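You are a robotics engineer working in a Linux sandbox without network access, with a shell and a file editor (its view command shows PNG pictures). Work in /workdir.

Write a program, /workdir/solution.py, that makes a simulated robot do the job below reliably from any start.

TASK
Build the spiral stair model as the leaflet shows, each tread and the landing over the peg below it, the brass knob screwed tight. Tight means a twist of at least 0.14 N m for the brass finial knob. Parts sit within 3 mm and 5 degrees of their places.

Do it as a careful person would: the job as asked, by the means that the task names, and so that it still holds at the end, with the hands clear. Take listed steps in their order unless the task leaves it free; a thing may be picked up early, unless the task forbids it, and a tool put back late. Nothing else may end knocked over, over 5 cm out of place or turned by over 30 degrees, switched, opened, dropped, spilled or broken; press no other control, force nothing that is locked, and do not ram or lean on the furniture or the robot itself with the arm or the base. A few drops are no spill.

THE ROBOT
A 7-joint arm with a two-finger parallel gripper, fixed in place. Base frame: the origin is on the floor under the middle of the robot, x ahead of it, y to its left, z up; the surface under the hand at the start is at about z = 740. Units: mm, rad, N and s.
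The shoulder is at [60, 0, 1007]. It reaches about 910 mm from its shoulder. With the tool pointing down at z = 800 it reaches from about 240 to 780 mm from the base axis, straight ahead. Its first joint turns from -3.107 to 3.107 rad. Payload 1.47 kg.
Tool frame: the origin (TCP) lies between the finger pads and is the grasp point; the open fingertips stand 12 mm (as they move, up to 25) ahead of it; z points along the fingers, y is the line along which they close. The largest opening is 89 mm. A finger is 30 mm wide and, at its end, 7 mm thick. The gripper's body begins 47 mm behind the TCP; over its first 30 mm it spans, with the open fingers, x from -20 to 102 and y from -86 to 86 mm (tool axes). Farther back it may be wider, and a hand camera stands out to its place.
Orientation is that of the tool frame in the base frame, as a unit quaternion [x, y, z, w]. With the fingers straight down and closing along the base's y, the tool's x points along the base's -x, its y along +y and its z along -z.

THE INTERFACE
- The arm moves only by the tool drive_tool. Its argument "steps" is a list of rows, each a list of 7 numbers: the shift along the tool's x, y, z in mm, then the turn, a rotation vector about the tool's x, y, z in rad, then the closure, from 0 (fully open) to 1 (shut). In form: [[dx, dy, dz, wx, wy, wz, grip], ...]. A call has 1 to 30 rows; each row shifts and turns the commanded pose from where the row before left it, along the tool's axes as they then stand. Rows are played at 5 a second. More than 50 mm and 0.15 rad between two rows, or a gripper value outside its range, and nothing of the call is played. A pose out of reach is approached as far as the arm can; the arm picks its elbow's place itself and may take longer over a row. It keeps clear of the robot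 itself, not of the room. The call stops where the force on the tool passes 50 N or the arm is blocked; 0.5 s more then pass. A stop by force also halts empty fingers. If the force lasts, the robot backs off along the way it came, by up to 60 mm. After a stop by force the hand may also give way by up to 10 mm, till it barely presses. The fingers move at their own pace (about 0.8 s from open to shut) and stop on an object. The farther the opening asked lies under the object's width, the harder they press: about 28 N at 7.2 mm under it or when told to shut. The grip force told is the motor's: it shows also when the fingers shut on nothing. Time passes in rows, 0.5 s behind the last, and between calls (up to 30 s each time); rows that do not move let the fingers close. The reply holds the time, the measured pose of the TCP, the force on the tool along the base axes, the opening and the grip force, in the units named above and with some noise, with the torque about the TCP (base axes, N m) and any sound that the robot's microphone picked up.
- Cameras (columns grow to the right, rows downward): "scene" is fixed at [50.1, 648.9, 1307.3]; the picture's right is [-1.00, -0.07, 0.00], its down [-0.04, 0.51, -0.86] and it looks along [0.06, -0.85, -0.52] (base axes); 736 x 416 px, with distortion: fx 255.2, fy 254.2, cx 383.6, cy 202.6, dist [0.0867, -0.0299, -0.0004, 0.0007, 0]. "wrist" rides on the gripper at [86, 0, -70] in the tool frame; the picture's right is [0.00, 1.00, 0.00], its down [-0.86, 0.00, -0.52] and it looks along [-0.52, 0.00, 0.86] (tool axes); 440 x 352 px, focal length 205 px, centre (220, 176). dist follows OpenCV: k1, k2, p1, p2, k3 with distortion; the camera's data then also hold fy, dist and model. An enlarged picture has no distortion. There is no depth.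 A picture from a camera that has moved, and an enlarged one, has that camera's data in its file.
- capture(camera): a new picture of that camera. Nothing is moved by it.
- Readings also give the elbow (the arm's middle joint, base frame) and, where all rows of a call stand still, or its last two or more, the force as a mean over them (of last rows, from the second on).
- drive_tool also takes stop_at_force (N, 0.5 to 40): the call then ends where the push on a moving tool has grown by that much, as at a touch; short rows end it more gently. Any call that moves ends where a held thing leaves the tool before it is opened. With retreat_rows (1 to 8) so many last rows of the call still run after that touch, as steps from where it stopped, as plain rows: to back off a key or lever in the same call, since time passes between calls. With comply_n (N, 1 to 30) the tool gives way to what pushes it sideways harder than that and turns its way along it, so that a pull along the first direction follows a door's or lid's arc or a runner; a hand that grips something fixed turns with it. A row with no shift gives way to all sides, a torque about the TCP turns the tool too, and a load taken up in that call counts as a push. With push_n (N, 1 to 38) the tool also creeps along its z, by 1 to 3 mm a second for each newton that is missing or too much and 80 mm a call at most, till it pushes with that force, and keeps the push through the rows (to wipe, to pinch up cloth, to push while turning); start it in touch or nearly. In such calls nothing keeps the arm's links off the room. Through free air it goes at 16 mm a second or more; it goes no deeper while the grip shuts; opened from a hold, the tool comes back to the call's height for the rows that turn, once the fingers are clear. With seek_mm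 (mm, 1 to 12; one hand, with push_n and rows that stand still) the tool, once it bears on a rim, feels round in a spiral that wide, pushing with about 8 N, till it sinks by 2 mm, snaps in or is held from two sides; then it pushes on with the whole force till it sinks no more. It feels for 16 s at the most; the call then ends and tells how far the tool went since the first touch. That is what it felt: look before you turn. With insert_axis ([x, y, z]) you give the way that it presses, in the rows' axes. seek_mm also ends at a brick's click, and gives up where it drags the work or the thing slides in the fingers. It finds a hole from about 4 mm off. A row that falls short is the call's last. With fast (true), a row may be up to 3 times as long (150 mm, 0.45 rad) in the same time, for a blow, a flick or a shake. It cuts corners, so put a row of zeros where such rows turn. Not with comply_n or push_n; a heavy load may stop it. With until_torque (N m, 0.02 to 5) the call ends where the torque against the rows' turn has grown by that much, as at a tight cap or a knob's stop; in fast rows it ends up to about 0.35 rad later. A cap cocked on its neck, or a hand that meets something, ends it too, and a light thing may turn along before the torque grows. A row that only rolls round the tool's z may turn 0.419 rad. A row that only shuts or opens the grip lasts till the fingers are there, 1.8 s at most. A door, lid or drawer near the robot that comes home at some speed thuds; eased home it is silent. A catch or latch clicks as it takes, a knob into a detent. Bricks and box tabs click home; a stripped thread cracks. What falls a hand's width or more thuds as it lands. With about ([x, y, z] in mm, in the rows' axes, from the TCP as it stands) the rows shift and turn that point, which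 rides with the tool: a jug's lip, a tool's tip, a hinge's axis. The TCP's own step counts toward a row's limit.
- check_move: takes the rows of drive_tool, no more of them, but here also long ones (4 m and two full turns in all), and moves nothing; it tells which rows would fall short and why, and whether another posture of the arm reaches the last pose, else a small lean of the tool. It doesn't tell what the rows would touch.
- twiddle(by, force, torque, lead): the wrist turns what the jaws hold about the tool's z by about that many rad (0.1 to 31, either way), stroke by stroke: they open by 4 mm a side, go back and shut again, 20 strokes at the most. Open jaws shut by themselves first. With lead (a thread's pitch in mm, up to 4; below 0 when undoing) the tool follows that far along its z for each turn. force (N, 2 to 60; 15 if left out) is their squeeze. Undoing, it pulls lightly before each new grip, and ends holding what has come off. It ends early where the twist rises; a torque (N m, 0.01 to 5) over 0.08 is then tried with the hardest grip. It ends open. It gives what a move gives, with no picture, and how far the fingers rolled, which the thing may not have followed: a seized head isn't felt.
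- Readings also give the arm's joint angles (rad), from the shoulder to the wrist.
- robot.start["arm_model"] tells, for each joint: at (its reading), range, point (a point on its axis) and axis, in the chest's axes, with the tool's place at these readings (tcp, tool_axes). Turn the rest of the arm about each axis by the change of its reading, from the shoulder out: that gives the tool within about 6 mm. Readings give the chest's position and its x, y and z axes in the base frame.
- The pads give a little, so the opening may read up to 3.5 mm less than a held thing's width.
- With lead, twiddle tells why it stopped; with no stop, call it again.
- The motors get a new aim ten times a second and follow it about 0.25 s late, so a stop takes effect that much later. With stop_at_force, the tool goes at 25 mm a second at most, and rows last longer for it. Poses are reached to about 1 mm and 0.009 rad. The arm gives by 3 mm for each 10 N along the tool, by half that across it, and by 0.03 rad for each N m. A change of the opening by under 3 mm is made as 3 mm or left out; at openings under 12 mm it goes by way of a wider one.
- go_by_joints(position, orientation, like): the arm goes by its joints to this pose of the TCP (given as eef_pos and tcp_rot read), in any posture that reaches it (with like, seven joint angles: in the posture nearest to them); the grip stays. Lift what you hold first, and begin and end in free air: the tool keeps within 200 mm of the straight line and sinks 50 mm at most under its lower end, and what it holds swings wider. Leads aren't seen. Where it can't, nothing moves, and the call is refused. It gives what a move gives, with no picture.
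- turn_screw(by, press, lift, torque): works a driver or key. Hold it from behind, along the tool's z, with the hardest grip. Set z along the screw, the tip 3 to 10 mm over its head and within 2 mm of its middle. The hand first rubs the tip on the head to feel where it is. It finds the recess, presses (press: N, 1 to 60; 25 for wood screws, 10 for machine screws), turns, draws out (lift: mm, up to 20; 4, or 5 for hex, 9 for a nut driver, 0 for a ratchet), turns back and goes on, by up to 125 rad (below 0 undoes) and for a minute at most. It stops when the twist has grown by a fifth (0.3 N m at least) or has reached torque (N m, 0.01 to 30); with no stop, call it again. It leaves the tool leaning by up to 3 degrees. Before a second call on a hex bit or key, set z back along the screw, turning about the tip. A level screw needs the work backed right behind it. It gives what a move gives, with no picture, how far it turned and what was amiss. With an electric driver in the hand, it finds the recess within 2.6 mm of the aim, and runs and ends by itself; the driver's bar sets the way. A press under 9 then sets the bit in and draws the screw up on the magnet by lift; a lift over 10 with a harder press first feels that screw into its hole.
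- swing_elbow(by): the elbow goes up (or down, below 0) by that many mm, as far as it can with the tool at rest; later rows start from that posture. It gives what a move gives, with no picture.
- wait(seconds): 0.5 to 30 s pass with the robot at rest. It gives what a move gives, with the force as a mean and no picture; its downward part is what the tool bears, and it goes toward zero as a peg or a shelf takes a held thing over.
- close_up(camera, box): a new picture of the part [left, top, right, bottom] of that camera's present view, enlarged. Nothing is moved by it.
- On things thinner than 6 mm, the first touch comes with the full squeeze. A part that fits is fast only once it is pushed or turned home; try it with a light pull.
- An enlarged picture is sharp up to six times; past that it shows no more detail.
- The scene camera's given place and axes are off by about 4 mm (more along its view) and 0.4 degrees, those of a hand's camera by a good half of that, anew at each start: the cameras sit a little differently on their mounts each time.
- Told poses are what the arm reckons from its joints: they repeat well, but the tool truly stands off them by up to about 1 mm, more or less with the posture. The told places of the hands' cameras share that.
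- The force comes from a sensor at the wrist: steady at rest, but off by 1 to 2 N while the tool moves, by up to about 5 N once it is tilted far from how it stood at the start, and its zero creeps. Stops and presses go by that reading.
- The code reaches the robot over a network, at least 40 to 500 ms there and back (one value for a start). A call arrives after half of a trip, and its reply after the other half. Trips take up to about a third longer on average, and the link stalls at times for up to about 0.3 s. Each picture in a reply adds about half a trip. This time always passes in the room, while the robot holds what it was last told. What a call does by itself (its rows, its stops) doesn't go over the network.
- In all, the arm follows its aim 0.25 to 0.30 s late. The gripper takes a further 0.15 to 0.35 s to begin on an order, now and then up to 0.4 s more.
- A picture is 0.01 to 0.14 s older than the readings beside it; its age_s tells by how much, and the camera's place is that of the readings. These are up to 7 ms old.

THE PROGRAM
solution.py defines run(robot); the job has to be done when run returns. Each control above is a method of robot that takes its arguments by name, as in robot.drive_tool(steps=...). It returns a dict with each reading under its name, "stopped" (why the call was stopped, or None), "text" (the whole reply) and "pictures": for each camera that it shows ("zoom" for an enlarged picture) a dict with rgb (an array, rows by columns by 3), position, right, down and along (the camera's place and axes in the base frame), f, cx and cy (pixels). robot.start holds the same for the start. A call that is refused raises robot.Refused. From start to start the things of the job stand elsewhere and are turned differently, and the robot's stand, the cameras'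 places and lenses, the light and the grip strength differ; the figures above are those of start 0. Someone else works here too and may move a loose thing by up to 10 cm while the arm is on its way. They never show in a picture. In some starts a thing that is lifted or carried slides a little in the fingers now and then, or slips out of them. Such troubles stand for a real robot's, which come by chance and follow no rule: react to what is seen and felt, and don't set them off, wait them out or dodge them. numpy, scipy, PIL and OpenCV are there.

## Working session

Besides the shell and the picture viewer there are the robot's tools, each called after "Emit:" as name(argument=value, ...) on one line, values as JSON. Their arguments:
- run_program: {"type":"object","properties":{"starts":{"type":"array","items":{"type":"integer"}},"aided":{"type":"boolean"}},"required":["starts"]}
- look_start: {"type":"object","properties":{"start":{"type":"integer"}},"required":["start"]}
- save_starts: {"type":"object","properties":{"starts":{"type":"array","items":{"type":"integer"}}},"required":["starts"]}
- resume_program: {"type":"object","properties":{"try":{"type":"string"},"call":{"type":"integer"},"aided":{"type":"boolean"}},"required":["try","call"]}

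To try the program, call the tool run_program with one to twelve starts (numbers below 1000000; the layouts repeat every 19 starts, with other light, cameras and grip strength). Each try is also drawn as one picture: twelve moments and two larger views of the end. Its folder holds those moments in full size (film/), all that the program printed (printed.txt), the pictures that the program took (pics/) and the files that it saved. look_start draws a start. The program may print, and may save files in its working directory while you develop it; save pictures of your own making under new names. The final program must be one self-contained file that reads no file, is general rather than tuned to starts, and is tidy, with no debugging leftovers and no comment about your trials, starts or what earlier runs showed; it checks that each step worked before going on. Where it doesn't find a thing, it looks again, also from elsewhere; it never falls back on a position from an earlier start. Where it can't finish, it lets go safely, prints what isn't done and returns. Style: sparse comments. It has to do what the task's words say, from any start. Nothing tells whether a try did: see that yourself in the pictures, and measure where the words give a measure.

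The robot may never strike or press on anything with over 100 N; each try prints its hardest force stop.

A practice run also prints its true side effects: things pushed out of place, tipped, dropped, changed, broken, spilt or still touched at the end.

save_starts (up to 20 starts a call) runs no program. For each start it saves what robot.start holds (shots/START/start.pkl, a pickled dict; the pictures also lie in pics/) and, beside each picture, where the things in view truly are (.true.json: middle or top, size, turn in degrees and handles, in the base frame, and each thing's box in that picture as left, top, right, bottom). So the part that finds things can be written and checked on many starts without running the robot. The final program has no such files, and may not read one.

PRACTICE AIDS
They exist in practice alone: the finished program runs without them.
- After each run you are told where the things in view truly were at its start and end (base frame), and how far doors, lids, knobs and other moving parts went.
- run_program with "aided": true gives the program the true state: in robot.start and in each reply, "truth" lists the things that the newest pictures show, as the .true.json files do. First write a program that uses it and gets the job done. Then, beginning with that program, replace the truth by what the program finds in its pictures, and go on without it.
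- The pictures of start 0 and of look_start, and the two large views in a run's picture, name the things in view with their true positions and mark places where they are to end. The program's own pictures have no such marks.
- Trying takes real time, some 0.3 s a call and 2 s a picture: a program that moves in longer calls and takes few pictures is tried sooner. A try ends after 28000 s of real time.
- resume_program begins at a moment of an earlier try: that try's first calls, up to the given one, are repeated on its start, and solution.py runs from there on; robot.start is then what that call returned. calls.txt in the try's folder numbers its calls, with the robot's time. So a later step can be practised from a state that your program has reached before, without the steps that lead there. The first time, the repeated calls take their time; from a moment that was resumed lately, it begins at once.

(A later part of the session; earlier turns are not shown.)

```bash
cd /workdir; cat dev/src/40_plan.py dev/src/50_arm.py
```

```text
# ---- Planning

Q_LOW = np.array([-2.3, -1.3, -1.7, 0.6, -2.3, 0.1, -2.99])
Q_HIGH = np.array([2.3, 1.9, 1.7, 2.95, 2.3, 2.9, 2.99])
HOVER, OVER_POST, HIGHEST_DROP = 60, 22, 10
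OPENINGS, STEEPEST = (16, 7), np.radians(58)
FIRST_TURN = 2.4
NO_NODE = -9999
LEVERS = np.array([800, 800, 450, 600, 300, 300, 120])


def usable(Q, slack=0.0):
    return Q[((Q > Q_LOW - slack) & (Q < Q_HIGH + slack)).all(1)]


def awkwardness(Q):
    return Q[:, 2] ** 2 + 0.1 * Q[:, 4] ** 2 + 0.1 * Q[:, 0] ** 2 + 10 * np.maximum(np.abs(Q[:, 6]) - 2.75, 0) ** 2


def postures(T):
    return usable(inverse(T[:3, 3], T[:3, :3], np.arange(Q_LOW[6], Q_HIGH[6], 0.025)))


def tool_pose(q):
    return frame(*forward(q)[2])


def follow(q, poses, slack=0.0):
    """The postures that take the tool through the poses with the least motion, or None."""
    path = [q]
    for T in poses:
        for _ in range(6):
            P, R = forward(q + np.vstack([np.zeros(7), 1e-5 * np.eye(7)]))[2]
            errors = np.hstack([T[:3, 3] - P, 150 * np.cross(R, T[:3, :3], axis=-2).sum(-1)])
            if np.abs(errors[0]).max() < 0.3:
                break
            J = (errors[0] - errors[1:]).T / 1e-5
            q = q + J.T @ np.linalg.solve(J @ J.T, errors[0])
        else:
            return None
        path.append(q)
    return np.array(path) if len(usable(np.array(path), slack)) == len(path) else None


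def padded(points, radius):
    return np.column_stack([points, np.full(len(points), float(radius))])


class Space:
    """The room as the robot has to mind it, for one opening of the fingers and one load."""

    def __init__(self, obstacles, opening, held=None):
        self.obstacles, self.held = obstacles, held
        self.hand = np.vstack([HAND_BOXES, finger_boxes(opening)])

    def hand_gap(self, origins, axes):
        least = gap(origins, axes, self.hand, self.obstacles)
        if self.held:
            load = np.array([[0, 0, 0, *self.held.kind.half, 0]])
            least = np.minimum(least, gap(origins + axes @ self.held.middle, axes @ self.held.pose[:3, :3], load, self.obstacles))
        return least

    def arm_gap(self, Q):
        fore, wrist, _ = forward(Q)
        return np.minimum(gap(*fore, FOREARM_BOXES, self.obstacles),
                          gap(*wrist, WRIST_BOXES, self.obstacles))

    def gaps(self, Q):
        return np.minimum(self.arm_gap(Q), self.hand_gap(*forward(Q)[2]))

    def posture(self, poses, margin=8):
        """A posture at the first pose from which the tool can go through the others, or None."""
        poses = np.array(poses)
        Q = postures(poses[-1])
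        if not len(Q) or any(self.hand_gap(T[:, :3, 3], T[:, :3, :3]).min() < 0 for T in (poses[-1:], poses[:-1]) if len(T)):
            return None
        room = self.arm_gap(Q)
        Q, room = Q[room > margin], room[room > margin]
        for q in Q[np.argsort(awkwardness(Q) + 0.03 * (30 - room))][:20:4]:
            path = follow(q, poses[-2::-1])
            if path is not None and self.arm_gap(path).min() > margin:
                return path[-1]
        return None

    def passable(self, q, poses):
        path = follow(q, poses, 0.08)
        return path is not None and self.gaps(path[1:]).min() > -1

    def route(self, start, goal):
        """Postures to pass on a free way from start to goal, or None."""
        ends, chance = np.array([start, goal]), np.random.default_rng(0)
        end_gaps, end_places = self.gaps(ends), forward(ends)[2][0]

        def free(Q, most):
            away = np.linalg.norm(forward(Q)[2][0][:, None] - end_places, axis=-1)
            wanted = np.minimum((end_gaps + most / 160 * away).min(1), most) - 2
            return all((self.gaps(Q[k:k + 8]) > wanted[k:k + 8]).all() for k in range(0, len(Q), 8))

        for count, most in ((0, 24), (25, 24), (25, 15), (50, 9)):
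            nodes = np.array([start, goal, *(q for end in ends for q in detours(end, count, chance) if free(q[None], most))])
            lengths = np.linalg.norm(LEVERS * (nodes[:, None] - nodes), axis=-1)
            costs, checked = lengths + 80, set()
            for _ in range(150):
                way, before = [0], dijkstra(costs, indices=1, return_predecessors=True)[1]
                while way[-1] not in (1, NO_NODE):
                    way.append(before[way[-1]])
                if way[-1] == NO_NODE:
                    break
                for i, j in sorted(set(zip(way, way[1:])) - checked, key=lambda edge: lengths[edge]):
                    if not free(np.linspace(nodes[i], nodes[j], 3 + int(lengths[i, j] / min(most, 22))), most):
                        costs[i, j] = costs[j, i] = np.inf
                        break
                    checked.add((i, j))
                else:
                    return [q for i, j in zip(way, way[1:]) for q in legs(nodes[i], nodes[j])]
        return None


def detours(q, count, chance):
    """Postures above q: some nearer to the robot, some to the camera's side, and so many more by chance."""
    T = tool_pose(q)
    inward, aside = (unit(v * [1, 1, 0]) for v in (SHOULDER - T[:3, 3], T[:3, 0]))
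    rises = sorted({50, max(980 - T[2, 3], 50), max(1075 - T[2, 3], 50)})
    poses = [shifted(T, pull + [0, 0, rise]) for rise in rises for pull in (0 * inward, 80 * inward, 200 * inward, 60 * aside)]
    poses += [shifted(T, chance.uniform((-160, -160, 0), (120, 160, rises[-1] + 60))) @ twist([0, 0, 0, *chance.normal(0, (0.15, 0.15, 0.5))])
              for _ in range(count)]
    for Q in map(postures, poses):
        if len(Q):
            yield Q[np.argmin(dot(Q - q, Q - q))]


def legs(a, b):
    """Splits a move by the joints so that the tool keeps near a straight line in each part."""
    P = forward(np.linspace(a, b, 9))[2][0]
    off = np.linalg.norm(P - np.linspace(P[0], P[-1], 9), axis=1).max()
    if off < 130 and P[:, 2].min() > min(P[0, 2], P[-1, 2]) - 30:
        return [b]
    return legs(a, (a + b) / 2) + legs((a + b) / 2, b)


def straight(a, b, step, angle_step=0.1):
    """Poses on the straight way from a to b, without a."""
    shift, turning = b[:3, 3] - a[:3, 3], rotvec(inv(a) @ b)
    n = int(max(np.linalg.norm(shift) / step, np.linalg.norm(turning) / angle_step)) + 1
    return [shifted(a, k / n * shift) @ twist([0, 0, 0, *k / n * turning]) for k in range(1, n + 1)]


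def raised(T, by):
    return shifted(T, (0, 0, by))


def down_to(T, height):
    """The way down to T, as steep as it can be between the planes of the fingers."""
    above = shifted(T, height * unit(Z - T[2, 1] * T[:3, 1]))
    return [above, *straight(above, T, 12)]


def grasp(kind, along, facing, lean):
    """Tool pose in a part's frame, with the pads' lower corners just above the part's bottom."""
    corner = 15 * np.cos(lean) * np.clip(lean / 0.8, -1, 1)
    tips = frame((0, 0, kind.grip_height + 15 * abs(np.sin(lean)))) @ hand_at((-corner, 0, 0), 0, lean)
    place = turn('z', facing) @ frame((along, 0, 0)) if kind.round else flat(along, kind.middle[1], 0, facing)
    return place @ tips @ frame((0, 0, -fingertip(kind.width)))


def fitting_grasps(kind):
    """Grasps in which a part can go onto the post: the hand has to stay beside it, the camera outside."""
    if kind.round:
        return [grasp(kind, 0, facing, 0) for facing in np.radians(np.arange(0, 360, 20))]
    return [grasp(kind, 68, 0, lean) for lean in np.radians([8, 5, 12, 16])]


def moving_grasps(kind):
    leans = np.radians([0, -15, 15, -28, -38, -47])
    if kind.round:
        return [grasp(kind, along, facing, lean) for lean in leans for along in (0, -7, 7)
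                for facing in np.radians(np.arange(0, 360, 20))]
    return [grasp(kind, along, facing, lean) for lean in leans
            for along in ((33, 50, 16, 66, 4) if kind is TREAD else (48, 34, 64)) for facing in (0, np.pi)]


def rests(kind, G):
    """Costs and poses, over the origin, in which a part held in grasp G can be put on the table."""
    for regrasps, up, leeway in kind.stances(G[:3, 1]):
        for tilt in range(-leeway, leeway + 1, 10):
            T = onto(Rotation.from_rotvec(np.radians(tilt) * G[:3, 1]).apply(up), Z)
            if abs(up @ G[:3, 1]) < 0.3 and (T @ G)[2, 2] < -np.cos(STEEPEST):
                middle = apply(T, kind.middle)
                yield 100 * regrasps + abs(tilt), shifted(T, (*-middle[:2], TABLE - apply(T, kind.vertices)[:, 2].min()))


def drop_needed(rest, origins, axes, width):
    """From how high a part has to be let go, in each of these grasps, for the hand to clear the table."""
    space = Space(np.zeros((0, 4)), width + 12)
    return np.maximum(1.5 - space.hand_gap(apply(rest, origins), rest[:3, :3] @ axes), 0)


def righting_grasps(part, obstacles):
    """Costs and grasps for a part that lies anyhow; the cheapest let it be put down the nearest to upright."""
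    kind, up, options = part.kind, part.pose[2, :3], []
    peg = padded(part.points[kind.points[:, 2] > kind.height], 2.5)
    for closing in (closing for closing in kind.closings(up) if abs(closing @ up) < 0.72):
        over, bearing, width = unit(up - (up @ closing) * closing), kind.bearing(closing), kind.width_along(closing)
        for lean in np.radians(np.arange(-55, 56, 10)):
            G = frame(R=np.stack([np.cross(closing, over), closing, over], 1)) @ hand_at((0, 0, 0), 0, lean)
            local = bearing @ G[:3, :3] - fingertip(width) * Z
            spans = [np.arange(a, b + 1, step) for a, b, step in zip(local.min(0) - 12 * X, local.max(0) + [12, -0.5, 6], (3, 1, 1.5))]
            places = np.array(list(itertools.product(*spans)))
            on_pad = (np.abs(local[:, 0] - places[:, :1]) < 14) & (np.abs(local[:, 2] - places[:, 2:] + 11.5) < 11)
            costs = np.maximum(50 - on_pad.sum(1), 0) + 0.1 * np.linalg.norm(local.mean(0) - places, axis=1) + 8 * abs(lean)
            origins, costs = (places @ G[:3, :3].T)[on_pad.sum(1) >= 16], costs[on_pad.sum(1) >= 16]
            P, axes = apply(part.pose, origins), np.broadcast_to(G[:3, :3], (len(origins), 3, 3))
            room = Space(obstacles, width + OPENINGS[-1]).hand_gap(P, part.pose[:3, :3] @ axes)
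            free = (room > 1) & (gap(P, part.pose[:3, :3] @ axes, finger_boxes(width), peg) > 0)
            for cost, rest in rests(kind, G):
                drop = drop_needed(rest, origins, axes, width)
                total = np.where(free & (drop < HIGHEST_DROP - 2), cost + costs + 2 * drop + 3 * np.maximum(2.5 - room, 0), np.inf)
                options.append((total.min(), shifted(G, origins[total.argmin()])))
    return sorted((option for option in options if option[0] < np.inf), key=lambda option: option[0])


def pressing_poses(kind):
    """Tool poses in a part's frame with the shut fingertips on its top."""
    spots = [(x, kind.middle[1] * (x > 20), kind.height) for x in ((58, 14, 70) if kind is TREAD else (48, 66, 14))]
    return [hand_at(spot, facing, lean) @ frame((-15 * np.sign(lean), 0, -fingertip(0)))
            for lean in np.radians([0, -20, -35, -45, -52]) for spot in spots for facing in np.radians(np.arange(0, 360, 30))]


BASE_POINTS = np.vstack([
    padded(np.vstack([at_height(ring(r, int(1.5 * r)), 0) for r in np.arange(BASE_RADIUS, 10, -9)]), 1.5),
    padded([(r * np.cos(a), r * np.sin(a), 8 - BASE_HEIGHT) for side in np.radians([54, 234])
            for r in (82, 88, 94, 100) for a in side + np.arange(-12, 13, 4) / r], 1.5),
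    padded([(0, 0, z) for z in np.arange(POST_HEIGHT - 4, 0, -5)], POST_RADIUS + 3)])


class Scene:
    """What is known of the table and the things on it."""

    def __init__(self, camera):
        self.grid = Grid((220, 1000), (-680, 840))
        self.camera = padded(camera + 40 * np.array(list(itertools.product((-1, 0, 1), repeat=3))), 20)
        unknown = itertools.product(range(380, 900, 25), range(-600, 760, 25), [TABLE + 280])
        self.room = np.vstack([self.camera, padded(list(unknown), 5)])
        self.base, self.margin, self.loose, self.built = None, None, [], 0

    def set_open_table(self, mask):
        """Whatever ends the open table may lean over its far side as the leaflet does."""
        self.margin = Grid.CELL * cv2.distanceTransform(np.pad(mask, 1).astype(np.uint8), cv2.DIST_L2, 3)[1:-1, 1:-1]
        last = np.where(mask.any(0), len(mask) - mask[::-1].argmax(0), 0)
        last = -cv2.dilate(-last[None].astype(np.float32), np.ones((1, 25)))[0]
        feet = [self.grid.place(last[column], column) for column in range(0, len(last), 9)]
        slope = [(x + run, y, TABLE + min(1.75 * run, 270)) for x, y in feet for run in range(0, int(1000 - x), 10)]
        self.room = np.vstack([self.camera, padded(np.reshape(slope, (-1, 3)), 12)])

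    def on_open_table(self, points, margin):
        return self.margin[self.grid.cells(points)] > margin

    def seat(self, k):
        """Where the k-th part belongs."""
        return self.base @ flat(0, 0, sum(kind.height for kind in ORDER[:k]), min(k, 12) * STEP_ANGLE - SET_BACK[k])

    def lacking(self):
        """The kinds of which fewer parts have been seen than are still needed."""
        return {kind for kind in ORDER if sum(part.kind is kind for part in self.loose) < ORDER[self.built:].count(kind)}

    def from_post(self, part):
        return np.linalg.norm(part.middle[:2] - self.base[:2, 3])

    def obstacles(self, without=None, built=None, round_stair=1):
        clouds = [self.room] + [padded(part.points, 2) for part in self.loose if part is not without]
        if self.base is not None:
            clouds.append(np.column_stack([apply(self.base, BASE_POINTS[:, :3]), BASE_POINTS[:, 3]]))
            clouds += [padded(apply(self.seat(k), ORDER[k].points), round_stair) for k in range(built or self.built)]
        return np.vstack(clouds)

    def pick_plan(self, part, grasps, built=None, shut=False):
        """The first grasp that the arm can come down to, with the opening and the posture above it."""
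        obstacles = self.obstacles(built=built, round_stair=9)
        for margin, slack, G in itertools.product((16, 7), OPENINGS[:1 if shut else 2], grasps):
            opening = 0 if shut else part.kind.width_along(G[:3, 1]) + slack
            q = Space(obstacles, opening).posture(down_to(part.pose @ G, HOVER), margin)
            if q is not None:
                return G, opening, q
        return None

    def righting_plan(self, part, regrasps=2):
        """A pick plan for a tumbled part after which at most so many regrasps are needed, or None."""
        near = self.obstacles(round_stair=9)
        options = righting_grasps(part, near[np.linalg.norm(near[:, :3] - part.middle, axis=1) < 260])
        plans = (self.pick_plan(part, [G for cost, G in options if cost // 100 == n][:30]) for n in range(regrasps + 1))
        return next(filter(None, plans), None)

    def viewpoints(self, place, count=4):
        """Postures from which the hand's camera has a free sight of a place, from well-spread directions."""
        obstacles, options, chosen = self.obstacles(), [], []
        space, tree = Space(obstacles, OPEN), cKDTree(obstacles[:, :3])
        for lean, yaw in itertools.product((0.45, 0.15, -0.3, -0.85), np.radians(np.arange(0, 360, 30))):
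            T = hand_at((0, 0, 0), yaw, lean)
            sight = (T @ CAMERA)[:3, :3] @ unit(np.array([0, -0.27, 1]))
            T = shifted(T, place - 250 * sight - (T @ CAMERA)[:3, 3])
            q = space.posture([T], 20) if space.hand_gap(T[None, :3, 3], T[None, :3, :3])[0] > 20 else None
            if q is not None:
                options.append((sight, q, min(tree.query(place - np.arange(50, 250, 10)[:, None] * sight)[0].min() / 30, 1)))
        for _ in range(min(count, len(options))):
            chosen.append(max(options, key=lambda o: (0.1 + o[2]) * min([np.linalg.norm(o[0] - c[0]) for c in chosen] or [-o[0][2]])))
        return sorted((q for _, q, _ in chosen), key=lambda q: q[6])

    def tip_height(self, k):
        return self.base[2, 3] + POST_HEIGHT - self.seat(k)[2, 3]

    def on_post(self, k, height, swivel):
        """The k-th part so high over its seat. It is swivelled at the top and turns back on the way down."""
        share = 1 if ORDER[k].round else np.interp(height, (20, self.tip_height(k) - 18), (0, 1))
        return self.seat(k) @ flat(0, 0, height, share * swivel)

    def fitting_plan(self, k, G):
        """The swivel and the posture above the post from which the k-th part can be lowered in grasp G."""
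        space = Space(self.obstacles(round_stair=0.2), ORDER[k].width + 8)
        heights = np.linspace(self.tip_height(k) + OVER_POST, 0, 22)
        if ORDER[k].round:
            swivels = np.radians([90, -90, 60, -60, 120, -120, 30, -30, 0, 150, -150]) - yaw_of(self.seat(k))
        else:
            swivels = np.radians([0, 15, -15, 30, -30, 50, -50])
        turns = np.linspace(0, -FIRST_TURN, 9)[1:] if ORDER[k] is KNOB else []
        for margin, swivel in itertools.product((14, 5), swivels):
            poses = [self.on_post(k, h, swivel) for h in heights] + [self.on_post(k, 0, swivel + yaw) for yaw in turns]
            q = space.posture([T @ G for T in poses], margin)
            if q is not None:
                return swivel, q
        return None

    def crowding(self, k):
        """The loose parts that leave the fingers too little room at the k-th seat."""
        T = (self.seat(k) @ fitting_grasps(ORDER[k])[0])[None]
        hand = np.vstack([HAND_BOXES, finger_boxes(ORDER[k].width + 8)])
        return [part for part in self.loose if gap(T[:, :3, 3], T[:, :3, :3], hand, padded(part.points, 2))[0] < 4]

    def parking(self, part, G):
        """A free place within easy reach for a part held in grasp G: the part there, the tool pose and the posture above."""
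        kind, width = part.kind, part.kind.width_along(G[:3, 1])
        spots = self.grid.at(0)[::12, ::12].reshape(-1, 3)
        radius = np.linalg.norm((spots - SHOULDER)[:, :2], axis=1)
        spots = spots[self.on_open_table(spots, 70) & (radius > 330) & (radius < 640)
                      & (np.linalg.norm(spots[:, :2] - self.base[:2, 3], axis=1) > 180)]
        others = np.vstack([self.room[:, :3], *(other.points for other in self.loose)])
        room = cKDTree(others).query(spots + TABLE * Z)[0] - kind.half[0]
        space = Space(self.obstacles(), width + 12)
        for cost, rest in sorted(rests(kind, G), key=lambda option: option[0]):
            drop = drop_needed(rest, G[None, :3, 3], G[None, :3, :3], width)[0]
            if drop > HIGHEST_DROP:
                continue
            wanted, facing = (35 if cost < 100 else 60), angle_about((rest @ G)[:3, 1], (part.pose @ G)[:3, 1], Z)
            options = [(np.linalg.norm((spot - part.middle)[:2]) + 60 * abs(yaw) + 10 * max(wanted - free, 0), *spot, facing + yaw)
                       for spot, free in zip(spots, room) if free > 20 for yaw in np.radians(np.arange(-135, 181, 45))]
            if cost >= 100:
                grasps = [G for then, G in righting_grasps(Part(kind, rest), padded(Part(kind, rest).points, 2)) if then < cost // 100 * 100][:6]
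            for _, *place in sorted(options)[:400]:
                parked = Part(kind, settled(kind, flat(*place) @ rest), sure=cost == 0 and drop < 3)
                T = raised(flat(*place) @ rest @ G, drop)
                q = space.posture(down_to(T, HOVER), 16)
                if q is not None and (self.pick_plan(parked, grasps) if cost >= 100 else
                                      cost > 0 or self.pick_plan(parked, fitting_grasps(kind)[:6], len(ORDER) - 2)):
                    return parked, T, q
        return None

    def drags(self, part):
        """Shifts over the table that bring a part nearer or give the fingers room, the best first."""
        obstacles = self.obstacles(without=part)
        tree = cKDTree(obstacles[obstacles[:, 2] < TABLE + 30, :2])
        rim = apply(part.pose, polygon_edges(part.kind.outline, 0, spacing=4)[:, :3])

        def room(shift):
            return tree.query((rim + shift)[:, :2])[0].min()

        def cost(shift):
            radius = np.linalg.norm((part.middle + shift - SHOULDER)[:2])
            behind = part.middle + shift - self.base[:3, 3]
            shade = max(120 - abs(np.cross(unit((self.base[:3, 3] - SHOULDER) * [1, 1, 0]), behind)[2]), 0) * (behind[0] > 0)
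            return max(radius - 680, 0) + 4 * max(24 - room(shift), 0) + 0.3 * shade + 0.1 * np.linalg.norm(shift)

        options, least_room = [], min(room(0) + 0.5, 7)
        least_margin = min(self.margin[self.grid.cells(rim)].min() - 1, 20)
        for direction in at_height(ring(1, 24), 0):
            for length in range(10, 181, 10):
                shift = length * direction
                if room(shift) < least_room or not self.on_open_table(rim + shift, least_margin).all():
                    break
                options.append(shift)
        return [shift for shift in sorted(options, key=cost) if cost(shift) < cost(np.zeros(3)) - 8]

    def drag_plan(self, part):
        """The shift, the pressing pose and the posture above it for sliding a part to a better place, or None."""
        space = Space(self.obstacles(without=part), 0)
        poses = (G for G in (raised(T, 4) for T in pressing_poses(part.kind)) if self.pick_plan(part, [G], shut=True))
        for shift, G in itertools.product(self.drags(part)[:12], itertools.islice(poses, 25)):
            T = part.pose @ G
            q = space.posture([*down_to(T, HOVER), *straight(T, shifted(T, shift), 15), *down_to(shifted(T, shift), HOVER)[::-1]])
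            if q is not None:
                return shift, G, q
        return None


# ---- Moving


class Arm:
    def __init__(self, robot):
        self.robot = robot
        self.read(robot.start)
        self.aim, self.zero, self.opening, self.held = self.pose, self.force, OPEN, None

    def read(self, reply):
        self.q, self.force, self.width = np.array(reply['joint angles']), np.array(reply['wrist_force']), reply['width']
        self.pose = frame(reply['eef_pos'], Rotation.from_quat(reply['tcp_rot']).as_matrix())
        self.stopped = reply['stopped']
        return reply

    def drive(self, poses, **options):
        """Takes the tool through the poses; False if it was stopped on the way."""
        poses = [T for a, b in zip([self.aim, *poses], poses) for T in straight(a, b, 45, 0.12)]
        for first in range(0, len(poses), 30):
            way, rows = [self.aim], []
            for T in poses[first:first + 30]:
                move = inv(way[-1]) @ T
                row = np.append(move[:3, 3].round(1), rotvec(move).round(3))  # the robot takes no finer steps
                way.append(way[-1] @ twist(row))
                rows.append([*row.tolist(), float(np.clip(1 - self.opening / OPEN, 0, 1))])
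            self.read(self.robot.drive_tool(steps=rows, **options))
            if self.stopped:
                fine = [T for a, b in zip(way, way[1:]) for T in straight(a, b, 0.2, 0.005)]
                on_way = min(fine, key=lambda T: np.linalg.norm((T - self.pose)[:3] * [50, 50, 50, 1]))
                self.aim = self.pose if 'measured' in self.stopped else on_way
                return False
            self.aim = way[-1]
        return True

    def line(self, T, step=20, **options):
        return self.drive(straight(self.aim, T, step), **options)

    def grip(self, opening):
        if opening != self.opening:
            self.opening = opening
            self.drive([self.aim])

    def rest(self):
        self.read(self.robot.wait(seconds=0.5))

    def settle(self):
        """Rests unloaded: notes the force's zero, and corrects the aim for what stops have made of it."""
        self.rest()
        self.zero, self.aim = self.force, frame((0.6 * self.aim + 0.4 * self.pose)[:3, 3], self.pose[:3, :3])

    def swing(self, q, splits=3):
        """Goes to a posture by the joints, in halves if the whole move is refused; False if it was stopped."""
        T = tool_pose(q)
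        try:
            self.read(self.robot.go_by_joints(position=T[:3, 3].tolist(), like=q.tolist(),
                                              orientation=Rotation.from_matrix(T[:3, :3]).as_quat().tolist()))
        except self.robot.Refused:
            if not splits:
                raise
            return self.swing((self.q + q) / 2, splits - 1) and self.swing(q, splits - 1)
        self.aim = self.pose if self.stopped else T
        return not self.stopped
```

```bash
cd /workdir; cat dev/src/60_job.py
```

```text
# ---- The job

GENTLE = 3.2
PROBES = sorted(((x + 0.6 * (row % 2), 1.1 * row, 0) for x in np.arange(-4.8, 4.3, 1.2) for row in range(-2, 3)),
                key=lambda probe: np.hypot(probe[0], 2 * probe[1]))[:25]
KNOB_PROBES = at_height(np.vstack([[0, 0], ring(1.5, 6), ring(3, 12)]), 0)


class Fit:
    """How a part is led on the post: its swivel at the top, and its offset and yaw against its seat."""

    def __init__(self, swivel, yaw=0.0):
        self.swivel, self.offset, self.yaw = swivel, np.zeros(3), yaw


class Builder:
    def __init__(self, robot):
        pictures = robot.start['pictures']
        self.robot, self.arm, self.scene = robot, Arm(robot), Scene(np.array(pictures['scene']['position']))
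        self.tint, self.mount = table_tint(pictures['wrist']), np.zeros(8)
        self.bias, self.peg, self.fit = np.zeros(3), None, None

    def space(self):
        return Space(self.scene.obstacles(), self.arm.width, self.arm.held)

    def go(self, q):
        way = self.space().route(self.arm.q, q)
        if way is None:
            raise Trouble('there is no free way for the arm')
        arrived = all(self.arm.swing(posture) for posture in way)
        self.check_hold()
        if not arrived:
            raise Trouble('the arm was stopped on its way')

    def go_to(self, T):
        q = self.space().posture([T], 16)
        if q is not None:
            self.go(q)
        return q is not None

    # Looking

    def look(self, at=None):
        """A view from the hand, enlarged round the given points."""
        if at is None:
            pic = self.robot.capture(camera='wrist')['pictures']['wrist']
        else:
            whole = self.robot.start['pictures']['wrist']
            size = np.array(whole['rgb'].shape[1::-1], float)
            c = apply(inv(self.arm.pose @ CAMERA @ twist(self.mount[:6])), at)
            uv = size / 2 + whole['f'] * c[:, :2] / c[:, 2:]
            half = size / 2 * np.clip(((np.ptp(uv, axis=0) + 24) / size).max(), 0.2, 1)
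            centre = np.clip((uv.min(0) + uv.max(0)) / 2, half, size - half)
            pic = self.robot.close_up(camera='wrist', box=[*map(float, (*centre - half, *centre + half))])['pictures']['zoom']
        view = View(pic, self.mount, self.tint)
        for b in (*finger_boxes(self.arm.width), HAND_BOXES[0] - [0, 0, 3, 0, 0, 2, 0]):
            view.hide(apply(view.tool, box_corners(b + [0, 0, 0, 1, 1, 1, 0])))
        return view

    def update(self, view, grid):
        """Brings the list of loose parts into line with a view."""
        scene = self.scene
        view.hide(apply(scene.base, np.vstack([at_height(ring(BASE_RADIUS, 24), z) for z in (0, -BASE_HEIGHT)])))
        view.hide(apply(scene.base, np.vstack([at_height(ring(6, 8), z) for z in (0, POST_HEIGHT + 3)])))
        for k in range(scene.built):
            view.hide(apply(scene.seat(k), ORDER[k].middle + 1.1 * (ORDER[k].vertices - ORDER[k].middle)))
        if self.arm.held:
            view.hide(apply(view.tool, self.arm.held.middle + 1.1 * (self.arm.held.points - self.arm.held.middle)))
        scene.loose = [part for part in scene.loose if not is_gone(view, part)]
        for new, quality in find_parts(view, grid):
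            same = [old for old in scene.loose if cKDTree(old.points[:, :2]).query(new.middle[:2])[0] < 9]
            clear = view.sees(new.points).mean() > 0.85 and not (new.kind.round and any(not old.kind.round for old in same))
            if scene.on_open_table(new.middle, 5) and (clear or all(support(view, old) < quality - 0.15 for old in same)):
                scene.loose = [old for old in scene.loose if old not in same] + [new]

    def look_round(self, place):
        self.update(self.look(), Grid(place[0] + np.array([-190, 190]), place[1] + np.array([-190, 190])))

    def survey(self, shift=0):
        """Looks over the whole table; a shift changes the viewpoints."""
        scene, views = self.scene, []
        bearings = np.radians(np.array([-44, -10, 24, 58]) + (0, 12, -12)[shift % 3])
        for bearing in bearings[::1 if self.arm.q[0] < 0.1 else -1]:
            direction = np.array([np.cos(bearing), np.sin(bearing), 0])
            if any(self.go_to(hand_at(SHOULDER + radius * direction + [0, 0, 75], bearing, -0.6))
                   for radius in np.array([500, 430, 360]) + (0, 90, -50)[shift % 3]):
                views.append(self.look())
        if scene.base is None:
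            scene.base = find_base(views, scene.grid)
            if scene.base is None:
                return
            scene.set_open_table(find_open_table(views, scene.grid))
            scene.base = fit_base(views, scene.base, np.full(8, 1e-5), (8, 5, 3))[0]
            self.calibrate()
        for view in views:
            view.set_mount(self.mount)
            self.update(view, scene.grid)

    def calibrate(self):
        """Measures the base and the camera's mount from poses like those in which parts go onto the post."""
        scene, views = self.scene, []
        for yaw, along, lean in ((-140, 68, 8), (-95, 20, -25), (-50, 68, 8), (0, 0, 0), (60, 68, 8), (100, 20, -25), (140, 68, 8)):
            over_post = flat(*apply(scene.base, (0, 0, POST_HEIGHT + 30)), np.radians(yaw))
            if self.go_to(over_post @ grasp(TREAD, along, 0, np.radians(lean))):
                views.append(self.look(apply(scene.base, POST_TIP)))
                views.append(self.look(apply(scene.base, at_height(ring(BASE_RADIUS, 12), 0))))
        scene.base, self.mount, quality = fit_base(views, scene.base, [3, 3, 4] + [0.005] * 5, (7, 5, 3, 2, 1.2, 0.7))
        if quality < 0.5:
            scene.base = None
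            raise Trouble('the base could not be measured')

    # Handling loose parts

    def approach(self, part, G, opening, q):
        """Looks at a part again from posture q above it and goes down to grasp G. Gives the part as last seen."""
        arm, scene = self.arm, self.scene
        arm.grip(max(opening, 30))
        self.go(q)
        self.look_round(part.middle)
        name = part.kind.name
        part = next((other for other in scene.loose
                     if other.kind is part.kind and np.linalg.norm(other.points - part.points, axis=1).max() < 12), None)
        if part is None:
            raise Trouble(f'the {name} is no longer where it was')
        way = down_to(part.pose @ G, HOVER)
        if not Space(scene.obstacles(), opening).passable(arm.q, way):
            raise Trouble(f'the way down to the {name} is not free')
        arm.grip(opening)
        if not arm.drive(way, stop_at_force=6):
            arm.line(way[0])
            raise Trouble(f'the fingers met something on their way to the {name}')
        return part

    def take(self, part, grasps):
        """Grips a part; False if it cannot be reached in any of the grasps."""
        plan = self.scene.pick_plan(part, grasps)
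        if plan is None:
            return False
        part = self.approach(part, *plan)
        self.grab(part, plan[0])
        self.scene.loose.remove(part)
        return True

    def pick(self, part, grasps):
        if not self.take(part, grasps):
            return False
        self.arm.line(raised(self.arm.aim, HOVER))
        self.check_hold()
        return True

    def grab(self, part, G):
        arm = self.arm
        facing = turn('z', yaw_of(G) * part.kind.round)
        held, centred = inv(true_tool(arm.pose, self.mount)) @ part.pose @ facing, inv(G) @ facing
        held[1], held[:3, 1] = centred[1], centred[:3, 1]
        arm.grip(0)
        if abs(arm.width - part.kind.width + 1) > 3:
            self.let_go(part.kind.openings[1])
            raise Trouble(f'the fingers did not close on the {part.kind.name}')
        arm.held = Part(part.kind, frame(held[:3, 3], Rotation.from_matrix(held[:3, :3]).as_matrix()))

    def check_hold(self):
        arm = self.arm
        if arm.held and arm.width < arm.held.kind.width - 5:
            name, arm.held = arm.held.kind.name, None
            raise Trouble(f'the {name} slipped out of the fingers')

    def measure_hold(self, prior=HELD):
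        """Finds the held part in the fingers; gives how far it is from where it was thought to be."""
        arm, before = self.arm, self.arm.held
        pose, quality = find_held(self.look(apply(arm.pose, before.points)), before, prior)
        if quality < 0.4:
            raise Trouble(f'the {before.kind.name} has moved in the fingers')
        arm.held = Part(before.kind, pose)
        return np.linalg.norm(arm.held.points - before.points, axis=1).max()

    def let_go(self, opening, way=None):
        self.arm.held = None
        self.arm.grip(opening)
        self.arm.drive(way or down_to(self.arm.aim, HOVER)[-2::-1])

    def park(self):
        """Puts the held part down at a free place within easy reach."""
        arm, scene = self.arm, self.scene
        kind, G = arm.held.kind, inv(arm.held.pose)
        for _ in range(4):
            parked, q = next(scene.parking(Part(kind, arm.pose @ arm.held.pose), G), (None, None))
            if parked is None:
                break
            self.go(q)
            self.look_round(parked.middle)
            if cKDTree(scene.obstacles()[:, :3]).query(parked.points)[0].min() > 14:
                arm.line(raised(parked.pose @ G, 12))
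                arm.line(raised(parked.pose @ G, -2), 2, stop_at_force=3)
                self.check_hold()
                self.let_go(kind.width + 12)
                scene.loose.append(parked)
                return
        raise Trouble(f'there is no free place for the {kind.name}')

    def drag(self, part):
        """Slides a flat part over the table under the shut fingertips; False if that cannot be done."""
        arm, scene = self.arm, self.scene
        plan = scene.drag_plan(part)
        if plan is None:
            return False
        shift, G, q = plan
        part = self.approach(part, G, 0, q)
        if arm.line(raised(arm.aim, -9), 1, stop_at_force=3):
            raise Trouble(f'the fingertips did not find the {part.kind.name}')
        arm.line(raised(arm.aim, -1.2))
        start = arm.pose
        arm.line(shifted(arm.aim, shift), 5, stop_at_force=10)
        scene.loose[scene.loose.index(part)] = Part(part.kind, shifted(part.pose, (arm.pose - start)[:3, 3] * [1, 1, 0]))
        self.let_go(0)
        arm.grip(30)
        self.look_round(part.middle + shift / 2)
        return True

    def move_aside(self, part):
        if self.pick(part, moving_grasps(part.kind)):
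            self.park()
            return True
        return not part.kind.round and self.drag(part)

    # Building

    def tool_for(self, pose):
        """The pose to ask of the tool for the held part to be at the given pose."""
        return true_tool(pose @ inv(self.arm.held.pose), -self.mount)

    def held_pose(self):
        return true_tool(self.arm.pose, self.mount) @ self.arm.held.pose

    def height_over(self, k):
        return (self.held_pose() - self.scene.seat(k))[2, 3]

    def carry_to_post(self, k):
        """Brings the held part over the post; gives its swivel there, or None if its hold will not do."""
        for _ in range(4):
            self.measure_hold()
            plan = self.scene.fitting_plan(k, inv(self.arm.held.pose))
            if plan is None:
                return None
            self.go(plan[1])
            if self.measure_hold() < 3:
                return plan[0]
        return None

    def tool_at(self, fit, height, jog=0):
        return self.tool_for(self.scene.on_post(self.scene.built, height, fit.swivel) @ flat(*(fit.offset + jog), fit.yaw))

    def slide(self, fit, height, step, force=None):
        """Moves the held part along the post to a height over its seat; False if it was stopped."""
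        arm = self.arm
        now = (arm.aim @ arm.held.pose - self.scene.seat(self.scene.built))[2, 3]
        poses = [self.tool_at(fit, h) for h in np.linspace(now, height, int(abs(now - height) / step) + 2)[1:]]
        arrived = arm.drive(poses, **({'stop_at_force': force} if force else {}))
        self.check_hold()
        return arrived

    def off_centre(self, k):
        return -apply(inv(self.held_pose()), self.scene.seat(k)[:3, 3] + [0, 0, self.height_over(k)]) * [1, 1, 0]

    def load(self):
        """The force on the held part, along its axes."""
        return (self.arm.force - self.arm.zero) @ self.held_pose()[:3, :3]

    def thread(self, k, fit):
        """Feels the held part onto the tip of the post; False if its hole is not found."""
        arm, top = self.arm, self.scene.tip_height(k)
        for probe in PROBES:
            fit.offset = self.bias * (not ORDER[k].round) + probe
            for _ in range(3):
                self.slide(fit, top + 3, 10)
                arm.settle()
                through = self.slide(fit, top - 5.5, 0.7, GENTLE)
                print('    probe', fit.offset, through, round(self.height_over(k) - top, 2), 'at', self.off_centre(k), 'F', self.load())
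                if self.height_over(k) < top - 3.3:
                    return True
                self.slide(fit, self.height_over(k) - 0.8, 1)
                arm.rest()
                push = self.load() * [1, 1, 0]
                print('      pressed', round(self.height_over(k) - top, 2), self.load())
                self.slide(fit, top + 3, 10)
                if np.linalg.norm(push) < 1:
                    break
                fit.offset = fit.offset + 0.9 * unit(push)
            if not ORDER[k].round:
                self.measure_hold(PIVOTED)
        return False

    def centre(self, k, fit):
        """Feels for the walls of the hole round the post, and goes midway between them."""
        arm, height = self.arm, self.scene.tip_height(k) - 5.5
        for axis in np.eye(3)[:2]:
            start, walls = fit.offset, []
            for side in (axis, -axis):
                for reach in np.arange(0.9, 4.6, 0.9):
                    fit.offset = start + reach * side
                    self.slide(fit, height, 10)
                    if self.load() @ side < -1.6:
                        break
                else:
                    return False
                walls.append(self.off_centre(k) @ axis)
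            fit.offset = start + (np.mean(walls) - start @ axis) * axis
            print('    walls', np.array(walls))
        self.slide(fit, height, 10)
        self.bias += (fit.offset - self.bias) / 2
        return True

    def pass_shoulder(self, k, fit):
        """Below its thread the post widens by a step; where the rim of the hole catches, it is rubbed round."""
        top = self.scene.tip_height(k)
        for radius in (0.7, 0.8, 0.9, 0.6, 1.0, 0.8, 1.1, 0.9):
            through = self.slide(fit, top - 15, 0.7, GENTLE)
            height, off = self.height_over(k), self.off_centre(k) - fit.offset
            print('    shoulder', through, round(height - top, 2), off, self.load())
            if height < top - 13:
                return True
            if not ORDER[k].round:
                self.measure_hold(PIVOTED)
            circle = apply(turn('z', np.arctan2(-off[1], -off[0])), at_height(ring(radius, 8), 0))
            self.arm.drive([self.tool_at(fit, self.height_over(k) - 0.8, jog) for jog in (*circle, circle[0], 0)])
            print('      rubbed', round(self.height_over(k) - top, 2), self.load())
        return False

    def lower(self, k, fit):
        """Takes the held part down the post to just over the peg, giving way to sideways loads."""
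        arm = self.arm
        for _ in range(14):
            arrived = self.slide(fit, max(self.height_over(k) - 70, 10), 4, 6)
            arm.rest()
            load = self.load()
            sideways = np.linalg.norm(load[:2])
            print('    load', round(self.height_over(k)), load)
            if (load[2] > 1.5 or not arrived) and not ORDER[k].round:
                self.measure_hold(PIVOTED)
            if sideways > 1.3:
                fit.offset = fit.offset + unit(load * [1, 1, 0]) * min(0.3 + sideways / 7, 1)
            elif self.height_over(k) < 13:
                break
        return self.height_over(k) < 13

    def engage(self, k, fit):
        """Gets the small hole over the peg, which leans as its tread sags, and turns both treads to their places."""
        socket = np.append(SOCKET, 0)
        peg = socket if self.peg is None else self.peg @ self.scene.seat(k)[:3, :3]
        middle, yaw = fit.offset, angle_about(socket, peg, np.array([0, 0, 1]))
        outward = np.clip(np.linalg.norm(peg) - np.linalg.norm(socket), -0.6, 0.8)
        for turned, out in ((0, 0), (0, 0.6), (1.4, 0.3), (-1.4, 0.3), (0, -0.7), (2.8, 0.3), (-2.8, 0.3), (1.4, -0.6), (-1.4, -0.6),
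                            (4.2, 0), (-4.2, 0)):
            fit.yaw, fit.offset = yaw + np.radians(turned), middle + (outward + out) * unit(peg)
            self.slide(fit, 9, 5)
            self.slide(fit, 1.5, 0.7, 5)
            print('    peg', round(np.degrees(fit.yaw), 1), round(outward + out, 1), round(self.height_over(k), 2), self.arm.stopped is not None, self.load())
            if self.height_over(k) < 3:
                fit.yaw, fit.offset = -np.clip(fit.yaw, -0.025, 0.025), middle
                self.slide(fit, 1.5, 1)
                print('    back', self.load())
                fit.yaw = -0.008
                return True
            self.slide(fit, 9, 5)
            self.measure_hold(PIVOTED)
        return False

    def set_down(self, k, fit):
        self.slide(fit, -2.5, 0.7, 3.5)
        print('    seat', round(self.height_over(k), 2), self.arm.stopped is not None, self.load())
        return self.height_over(k) < 3.5

    def inspect(self, k):
        """Whether the k-th part is seen on its seat. Notes where its peg points."""
        kind, seat = ORDER[k], self.scene.seat(k)
        pose, quality = fit_on_post(self.look(apply(seat, kind.points)), kind, seat)
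        error = inv(seat) @ pose
        print('    seen', error[:3, 3], np.degrees(rotvec(error)), round(quality, 2))
        if quality < 0.55 or not is_seated(kind, pose, seat):
            return False
        self.peg = pose[:3, :3] @ [*PEG, kind.height / 2 + PEG_HEIGHT] * [1, 1, 0]
        return True

    def seat_held(self, k, fit):
        """Takes the held part from anywhere on the post to its seat."""
        kind = ORDER[k]
        if not (self.lower(k, fit) and (kind.round or self.engage(k, fit)) and self.set_down(k, fit)):
            raise Trouble(f'the {kind.name} did not go down onto its seat')
        self.let_go(kind.width + 8, [self.tool_at(fit, h) for h in range(10, 61, 10)])

    def start_thread(self, k, fit):
        """Sets the knob on the tip of the post and turns it till it holds against a light pull."""
        top = self.scene.tip_height(k)
        for probe in KNOB_PROBES:
            self.slide(fit, top + 4, 10)
            fit.offset, fit.yaw = probe, 0
            self.slide(fit, top + 4, 10)
            self.arm.settle()
            if self.slide(fit, top - 6, 0.7, GENTLE):
                continue
            touch, poses = self.height_over(k), []
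            for fit.yaw in np.linspace(0, -FIRST_TURN, 22):
                poses.append(self.tool_at(fit, touch - 0.8 + fit.yaw * THREAD_PITCH / (2 * np.pi)))
            self.arm.drive(poses, stop_at_force=20)
            print('    knob', probe, round(touch - top, 2), round(self.height_over(k) - top, 2), self.load(), self.arm.stopped)
            self.slide(fit, self.height_over(k) + 2.5, 1)
            self.arm.rest()
            print('    pull', round(self.height_over(k) - top, 2), self.load())
            if self.load()[2] < -2:
                self.slide(fit, self.height_over(k), 1)
                return True
        return False

    def tighten(self, k):
        """Screws the knob down, stroke by stroke, with the tool on the axis of the post."""
        arm = self.arm
        arm.held = None
        arm.grip(KNOB.width + 14)
        axis = flat(*self.scene.base[:2, 3], arm.pose[2, 3], yaw_of(arm.pose)) @ turn('x', np.pi)
        arm.line(true_tool(axis, -self.mount))
        for _ in range(5):
            arm.read(self.robot.twiddle(by=20, lead=THREAD_PITCH, torque=1.5 * TIGHT))
            arm.aim, arm.opening = arm.pose, arm.width
            if arm.stopped:
                break
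        tight = arm.stopped is not None and 'torque' in arm.stopped
        self.let_go(KNOB.width + 14)
        if not tight:
            raise Trouble('the knob did not come tight')

    def confirm(self, k):
        if not self.inspect(k):
            raise Trouble(f'the {ORDER[k].name} is not seen on its seat')
        self.scene.built, self.fit = k + 1, None

    def fit_on(self, k):
        kind, swivel = ORDER[k], self.carry_to_post(k)
        if swivel is None:
            raise Trouble(f'the {kind.name} cannot go onto the post as it is held')
        fit = self.fit = Fit(swivel)
        if not (self.start_thread(k, fit) if kind is KNOB else self.thread(k, fit) and self.centre(k, fit) and self.pass_shoulder(k, fit)):
            raise Trouble(f'the {kind.name} did not go onto the post')
        if kind is KNOB:
            self.tighten(k)
        else:
            self.seat_held(k, fit)
        self.confirm(k)

    def withdraw(self, k, fit):
        """Takes the held part back up off the post, giving way to sideways loads."""
        for _ in range(12):
            if self.slide(fit, self.scene.tip_height(k) + OVER_POST, 4, 6):
                return
            self.arm.rest()
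            fit.offset = fit.offset + 0.5 * unit(self.load() * [1, 1, 0])
            if not ORDER[k].round:
                self.measure_hold(PIVOTED)
        raise Trouble(f'the {ORDER[k].name} is stuck on the post')

    def review(self, k):
        """Looks at the stack after trouble there. A part left on the post is finished or taken off again."""
        arm, scene, kind = self.arm, self.scene, ORDER[k]
        seat, top = scene.seat(k), scene.tip_height(k)
        arm.grip(kind.width + 12)
        if np.linalg.norm((arm.pose - seat)[:2, 3]) < 85 and arm.pose[2, 3] < seat[2, 3] + top + 50:
            arm.line(raised(arm.aim, seat[2, 3] + top + 50 - arm.pose[2, 3]), stop_at_force=6)
        plan = next(filter(None, (scene.fitting_plan(k, G) for G in fitting_grasps(kind))), None)
        if plan is None:
            raise Trouble('the stack cannot be looked at')
        self.go(plan[1])
        around = np.vstack([at_height(ring(20 if kind.round else 85, 12), z) for z in (0, top)])
        pose = find_on_post(self.look(apply(seat, around)), kind, seat, top + 4)
        if pose is None:
            if k and ORDER[k - 1] is TREAD:
                self.inspect(k - 1)
            self.fit = None
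        elif kind is not KNOB and is_seated(kind, pose, seat):
            self.confirm(k)
        else:
            self.regrip(k, Part(kind, pose))

    def regrip(self, k, part):
        seat = self.scene.seat(k)
        yaw = 0 if part.kind.round else yaw_of(inv(seat) @ part.pose)
        self.scene.loose.append(Part(part.kind, seat @ flat(0, 0, (part.pose - seat)[2, 3], yaw) if part.kind.round else part.pose))
        try:
            taken = self.take(self.scene.loose[-1], fitting_grasps(part.kind))
        finally:
            self.scene.loose = [other for other in self.scene.loose if np.linalg.norm((other.pose - seat)[:2, 3]) > 10]
        if not taken:
            raise Trouble(f'the {part.kind.name} on the post cannot be reached')
        self.fit = Fit(0, yaw_of(inv(seat) @ self.held_pose()))
        if part.kind is KNOB:
            self.tighten(k)
            self.confirm(k)

    def fit_next(self, setbacks):
        """Fits the next part, or first frees one that is in the way or about to be out of the fingers' reach."""
        scene, k = self.scene, self.scene.built
        parts = sorted(scene.loose, key=scene.from_post)
        wanted = [part for part in parts if part.kind is ORDER[k]]
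        wanted = wanted[setbacks // 2 % len(wanted):] + wanted[:setbacks // 2 % len(wanted)]
        grasps = [G for G in fitting_grasps(ORDER[k]) if ORDER[k].round or scene.fitting_plan(k, G)]
        choice = next((part for part in wanted if scene.pick_plan(part, grasps)), None)
        awkward = [part for part in parts if part is not choice and not scene.pick_plan(part, fitting_grasps(part.kind), k + 1)]
        awkward += [part for part in scene.crowding(k) if part is not choice and part not in awkward]
        awkward += [part for part in wanted if grasps and choice is None and part not in awkward]
        in_the_way = [other for part in awkward for other in parts
                      if other not in awkward and np.linalg.norm(other.middle - part.middle) < 115]
        if any(self.move_aside(part) for part in awkward + in_the_way):
            return
        if choice is None:
            raise Trouble(f'no {ORDER[k].name} can be reached')
        if self.pick(choice, grasps):
            self.fit_on(k)

    def search(self, setbacks):
        """Looks for the parts that are lacking, first under the hand, then from more and more viewpoints."""
        scene = self.scene
        if scene.base is not None and scene.lacking():
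            self.look_round(self.arm.pose[:3, 3])
        for shift in range(3):
            if scene.base is None or scene.lacking():
                self.survey(setbacks + shift)

    def step(self, setbacks):
        arm, scene = self.arm, self.scene
        k = scene.built
        if arm.held:
            if self.fit and self.height_over(k) < scene.tip_height(k) + 10 and np.linalg.norm(self.off_centre(k)) < 20:
                self.withdraw(k, self.fit)
            self.park()
        elif self.fit:
            self.review(k)
        else:
            if setbacks or not any(part.kind is ORDER[k] for part in scene.loose):
                self.search(setbacks)
            if not any(part.kind is ORDER[k] for part in scene.loose):
                raise Trouble(f'no {ORDER[k].name} is in sight')
            self.fit_next(setbacks)

    def build(self):
        """Goes on till the model is complete, or too many steps in a row have brought it no further."""
        scene, setbacks, steps = self.scene, 0, 0
        while scene.built < len(ORDER) and setbacks < 8 and steps < 25:
            built = scene.built
            try:
                self.step(setbacks)
            except (Trouble, self.robot.Refused) as trouble:
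                print(f'Setback: {trouble}.')
                setbacks += 1
            setbacks, steps = (0, 0) if scene.built > built else (setbacks, steps + 1)

    def give_up(self):
        """Leaves a held part on the post or on the table, and takes the hand clear."""
        arm = self.arm
        if arm.held:
            arm.line(raised(arm.aim, TABLE - apply(arm.pose, arm.held.points)[:, 2].min()), 4, stop_at_force=3)
            self.let_go(arm.width + 12)
        arm.line(raised(arm.aim, 40), stop_at_force=6)


def run(robot):
    builder = Builder(robot)
    builder.build()
    missing = [kind.name for kind in ORDER[builder.scene.built:]]
    if missing:
        builder.give_up()
    print(f'Not done, still to be fitted: {", ".join(missing)}.' if missing else 'The stair is built and its knob is tight.')
```

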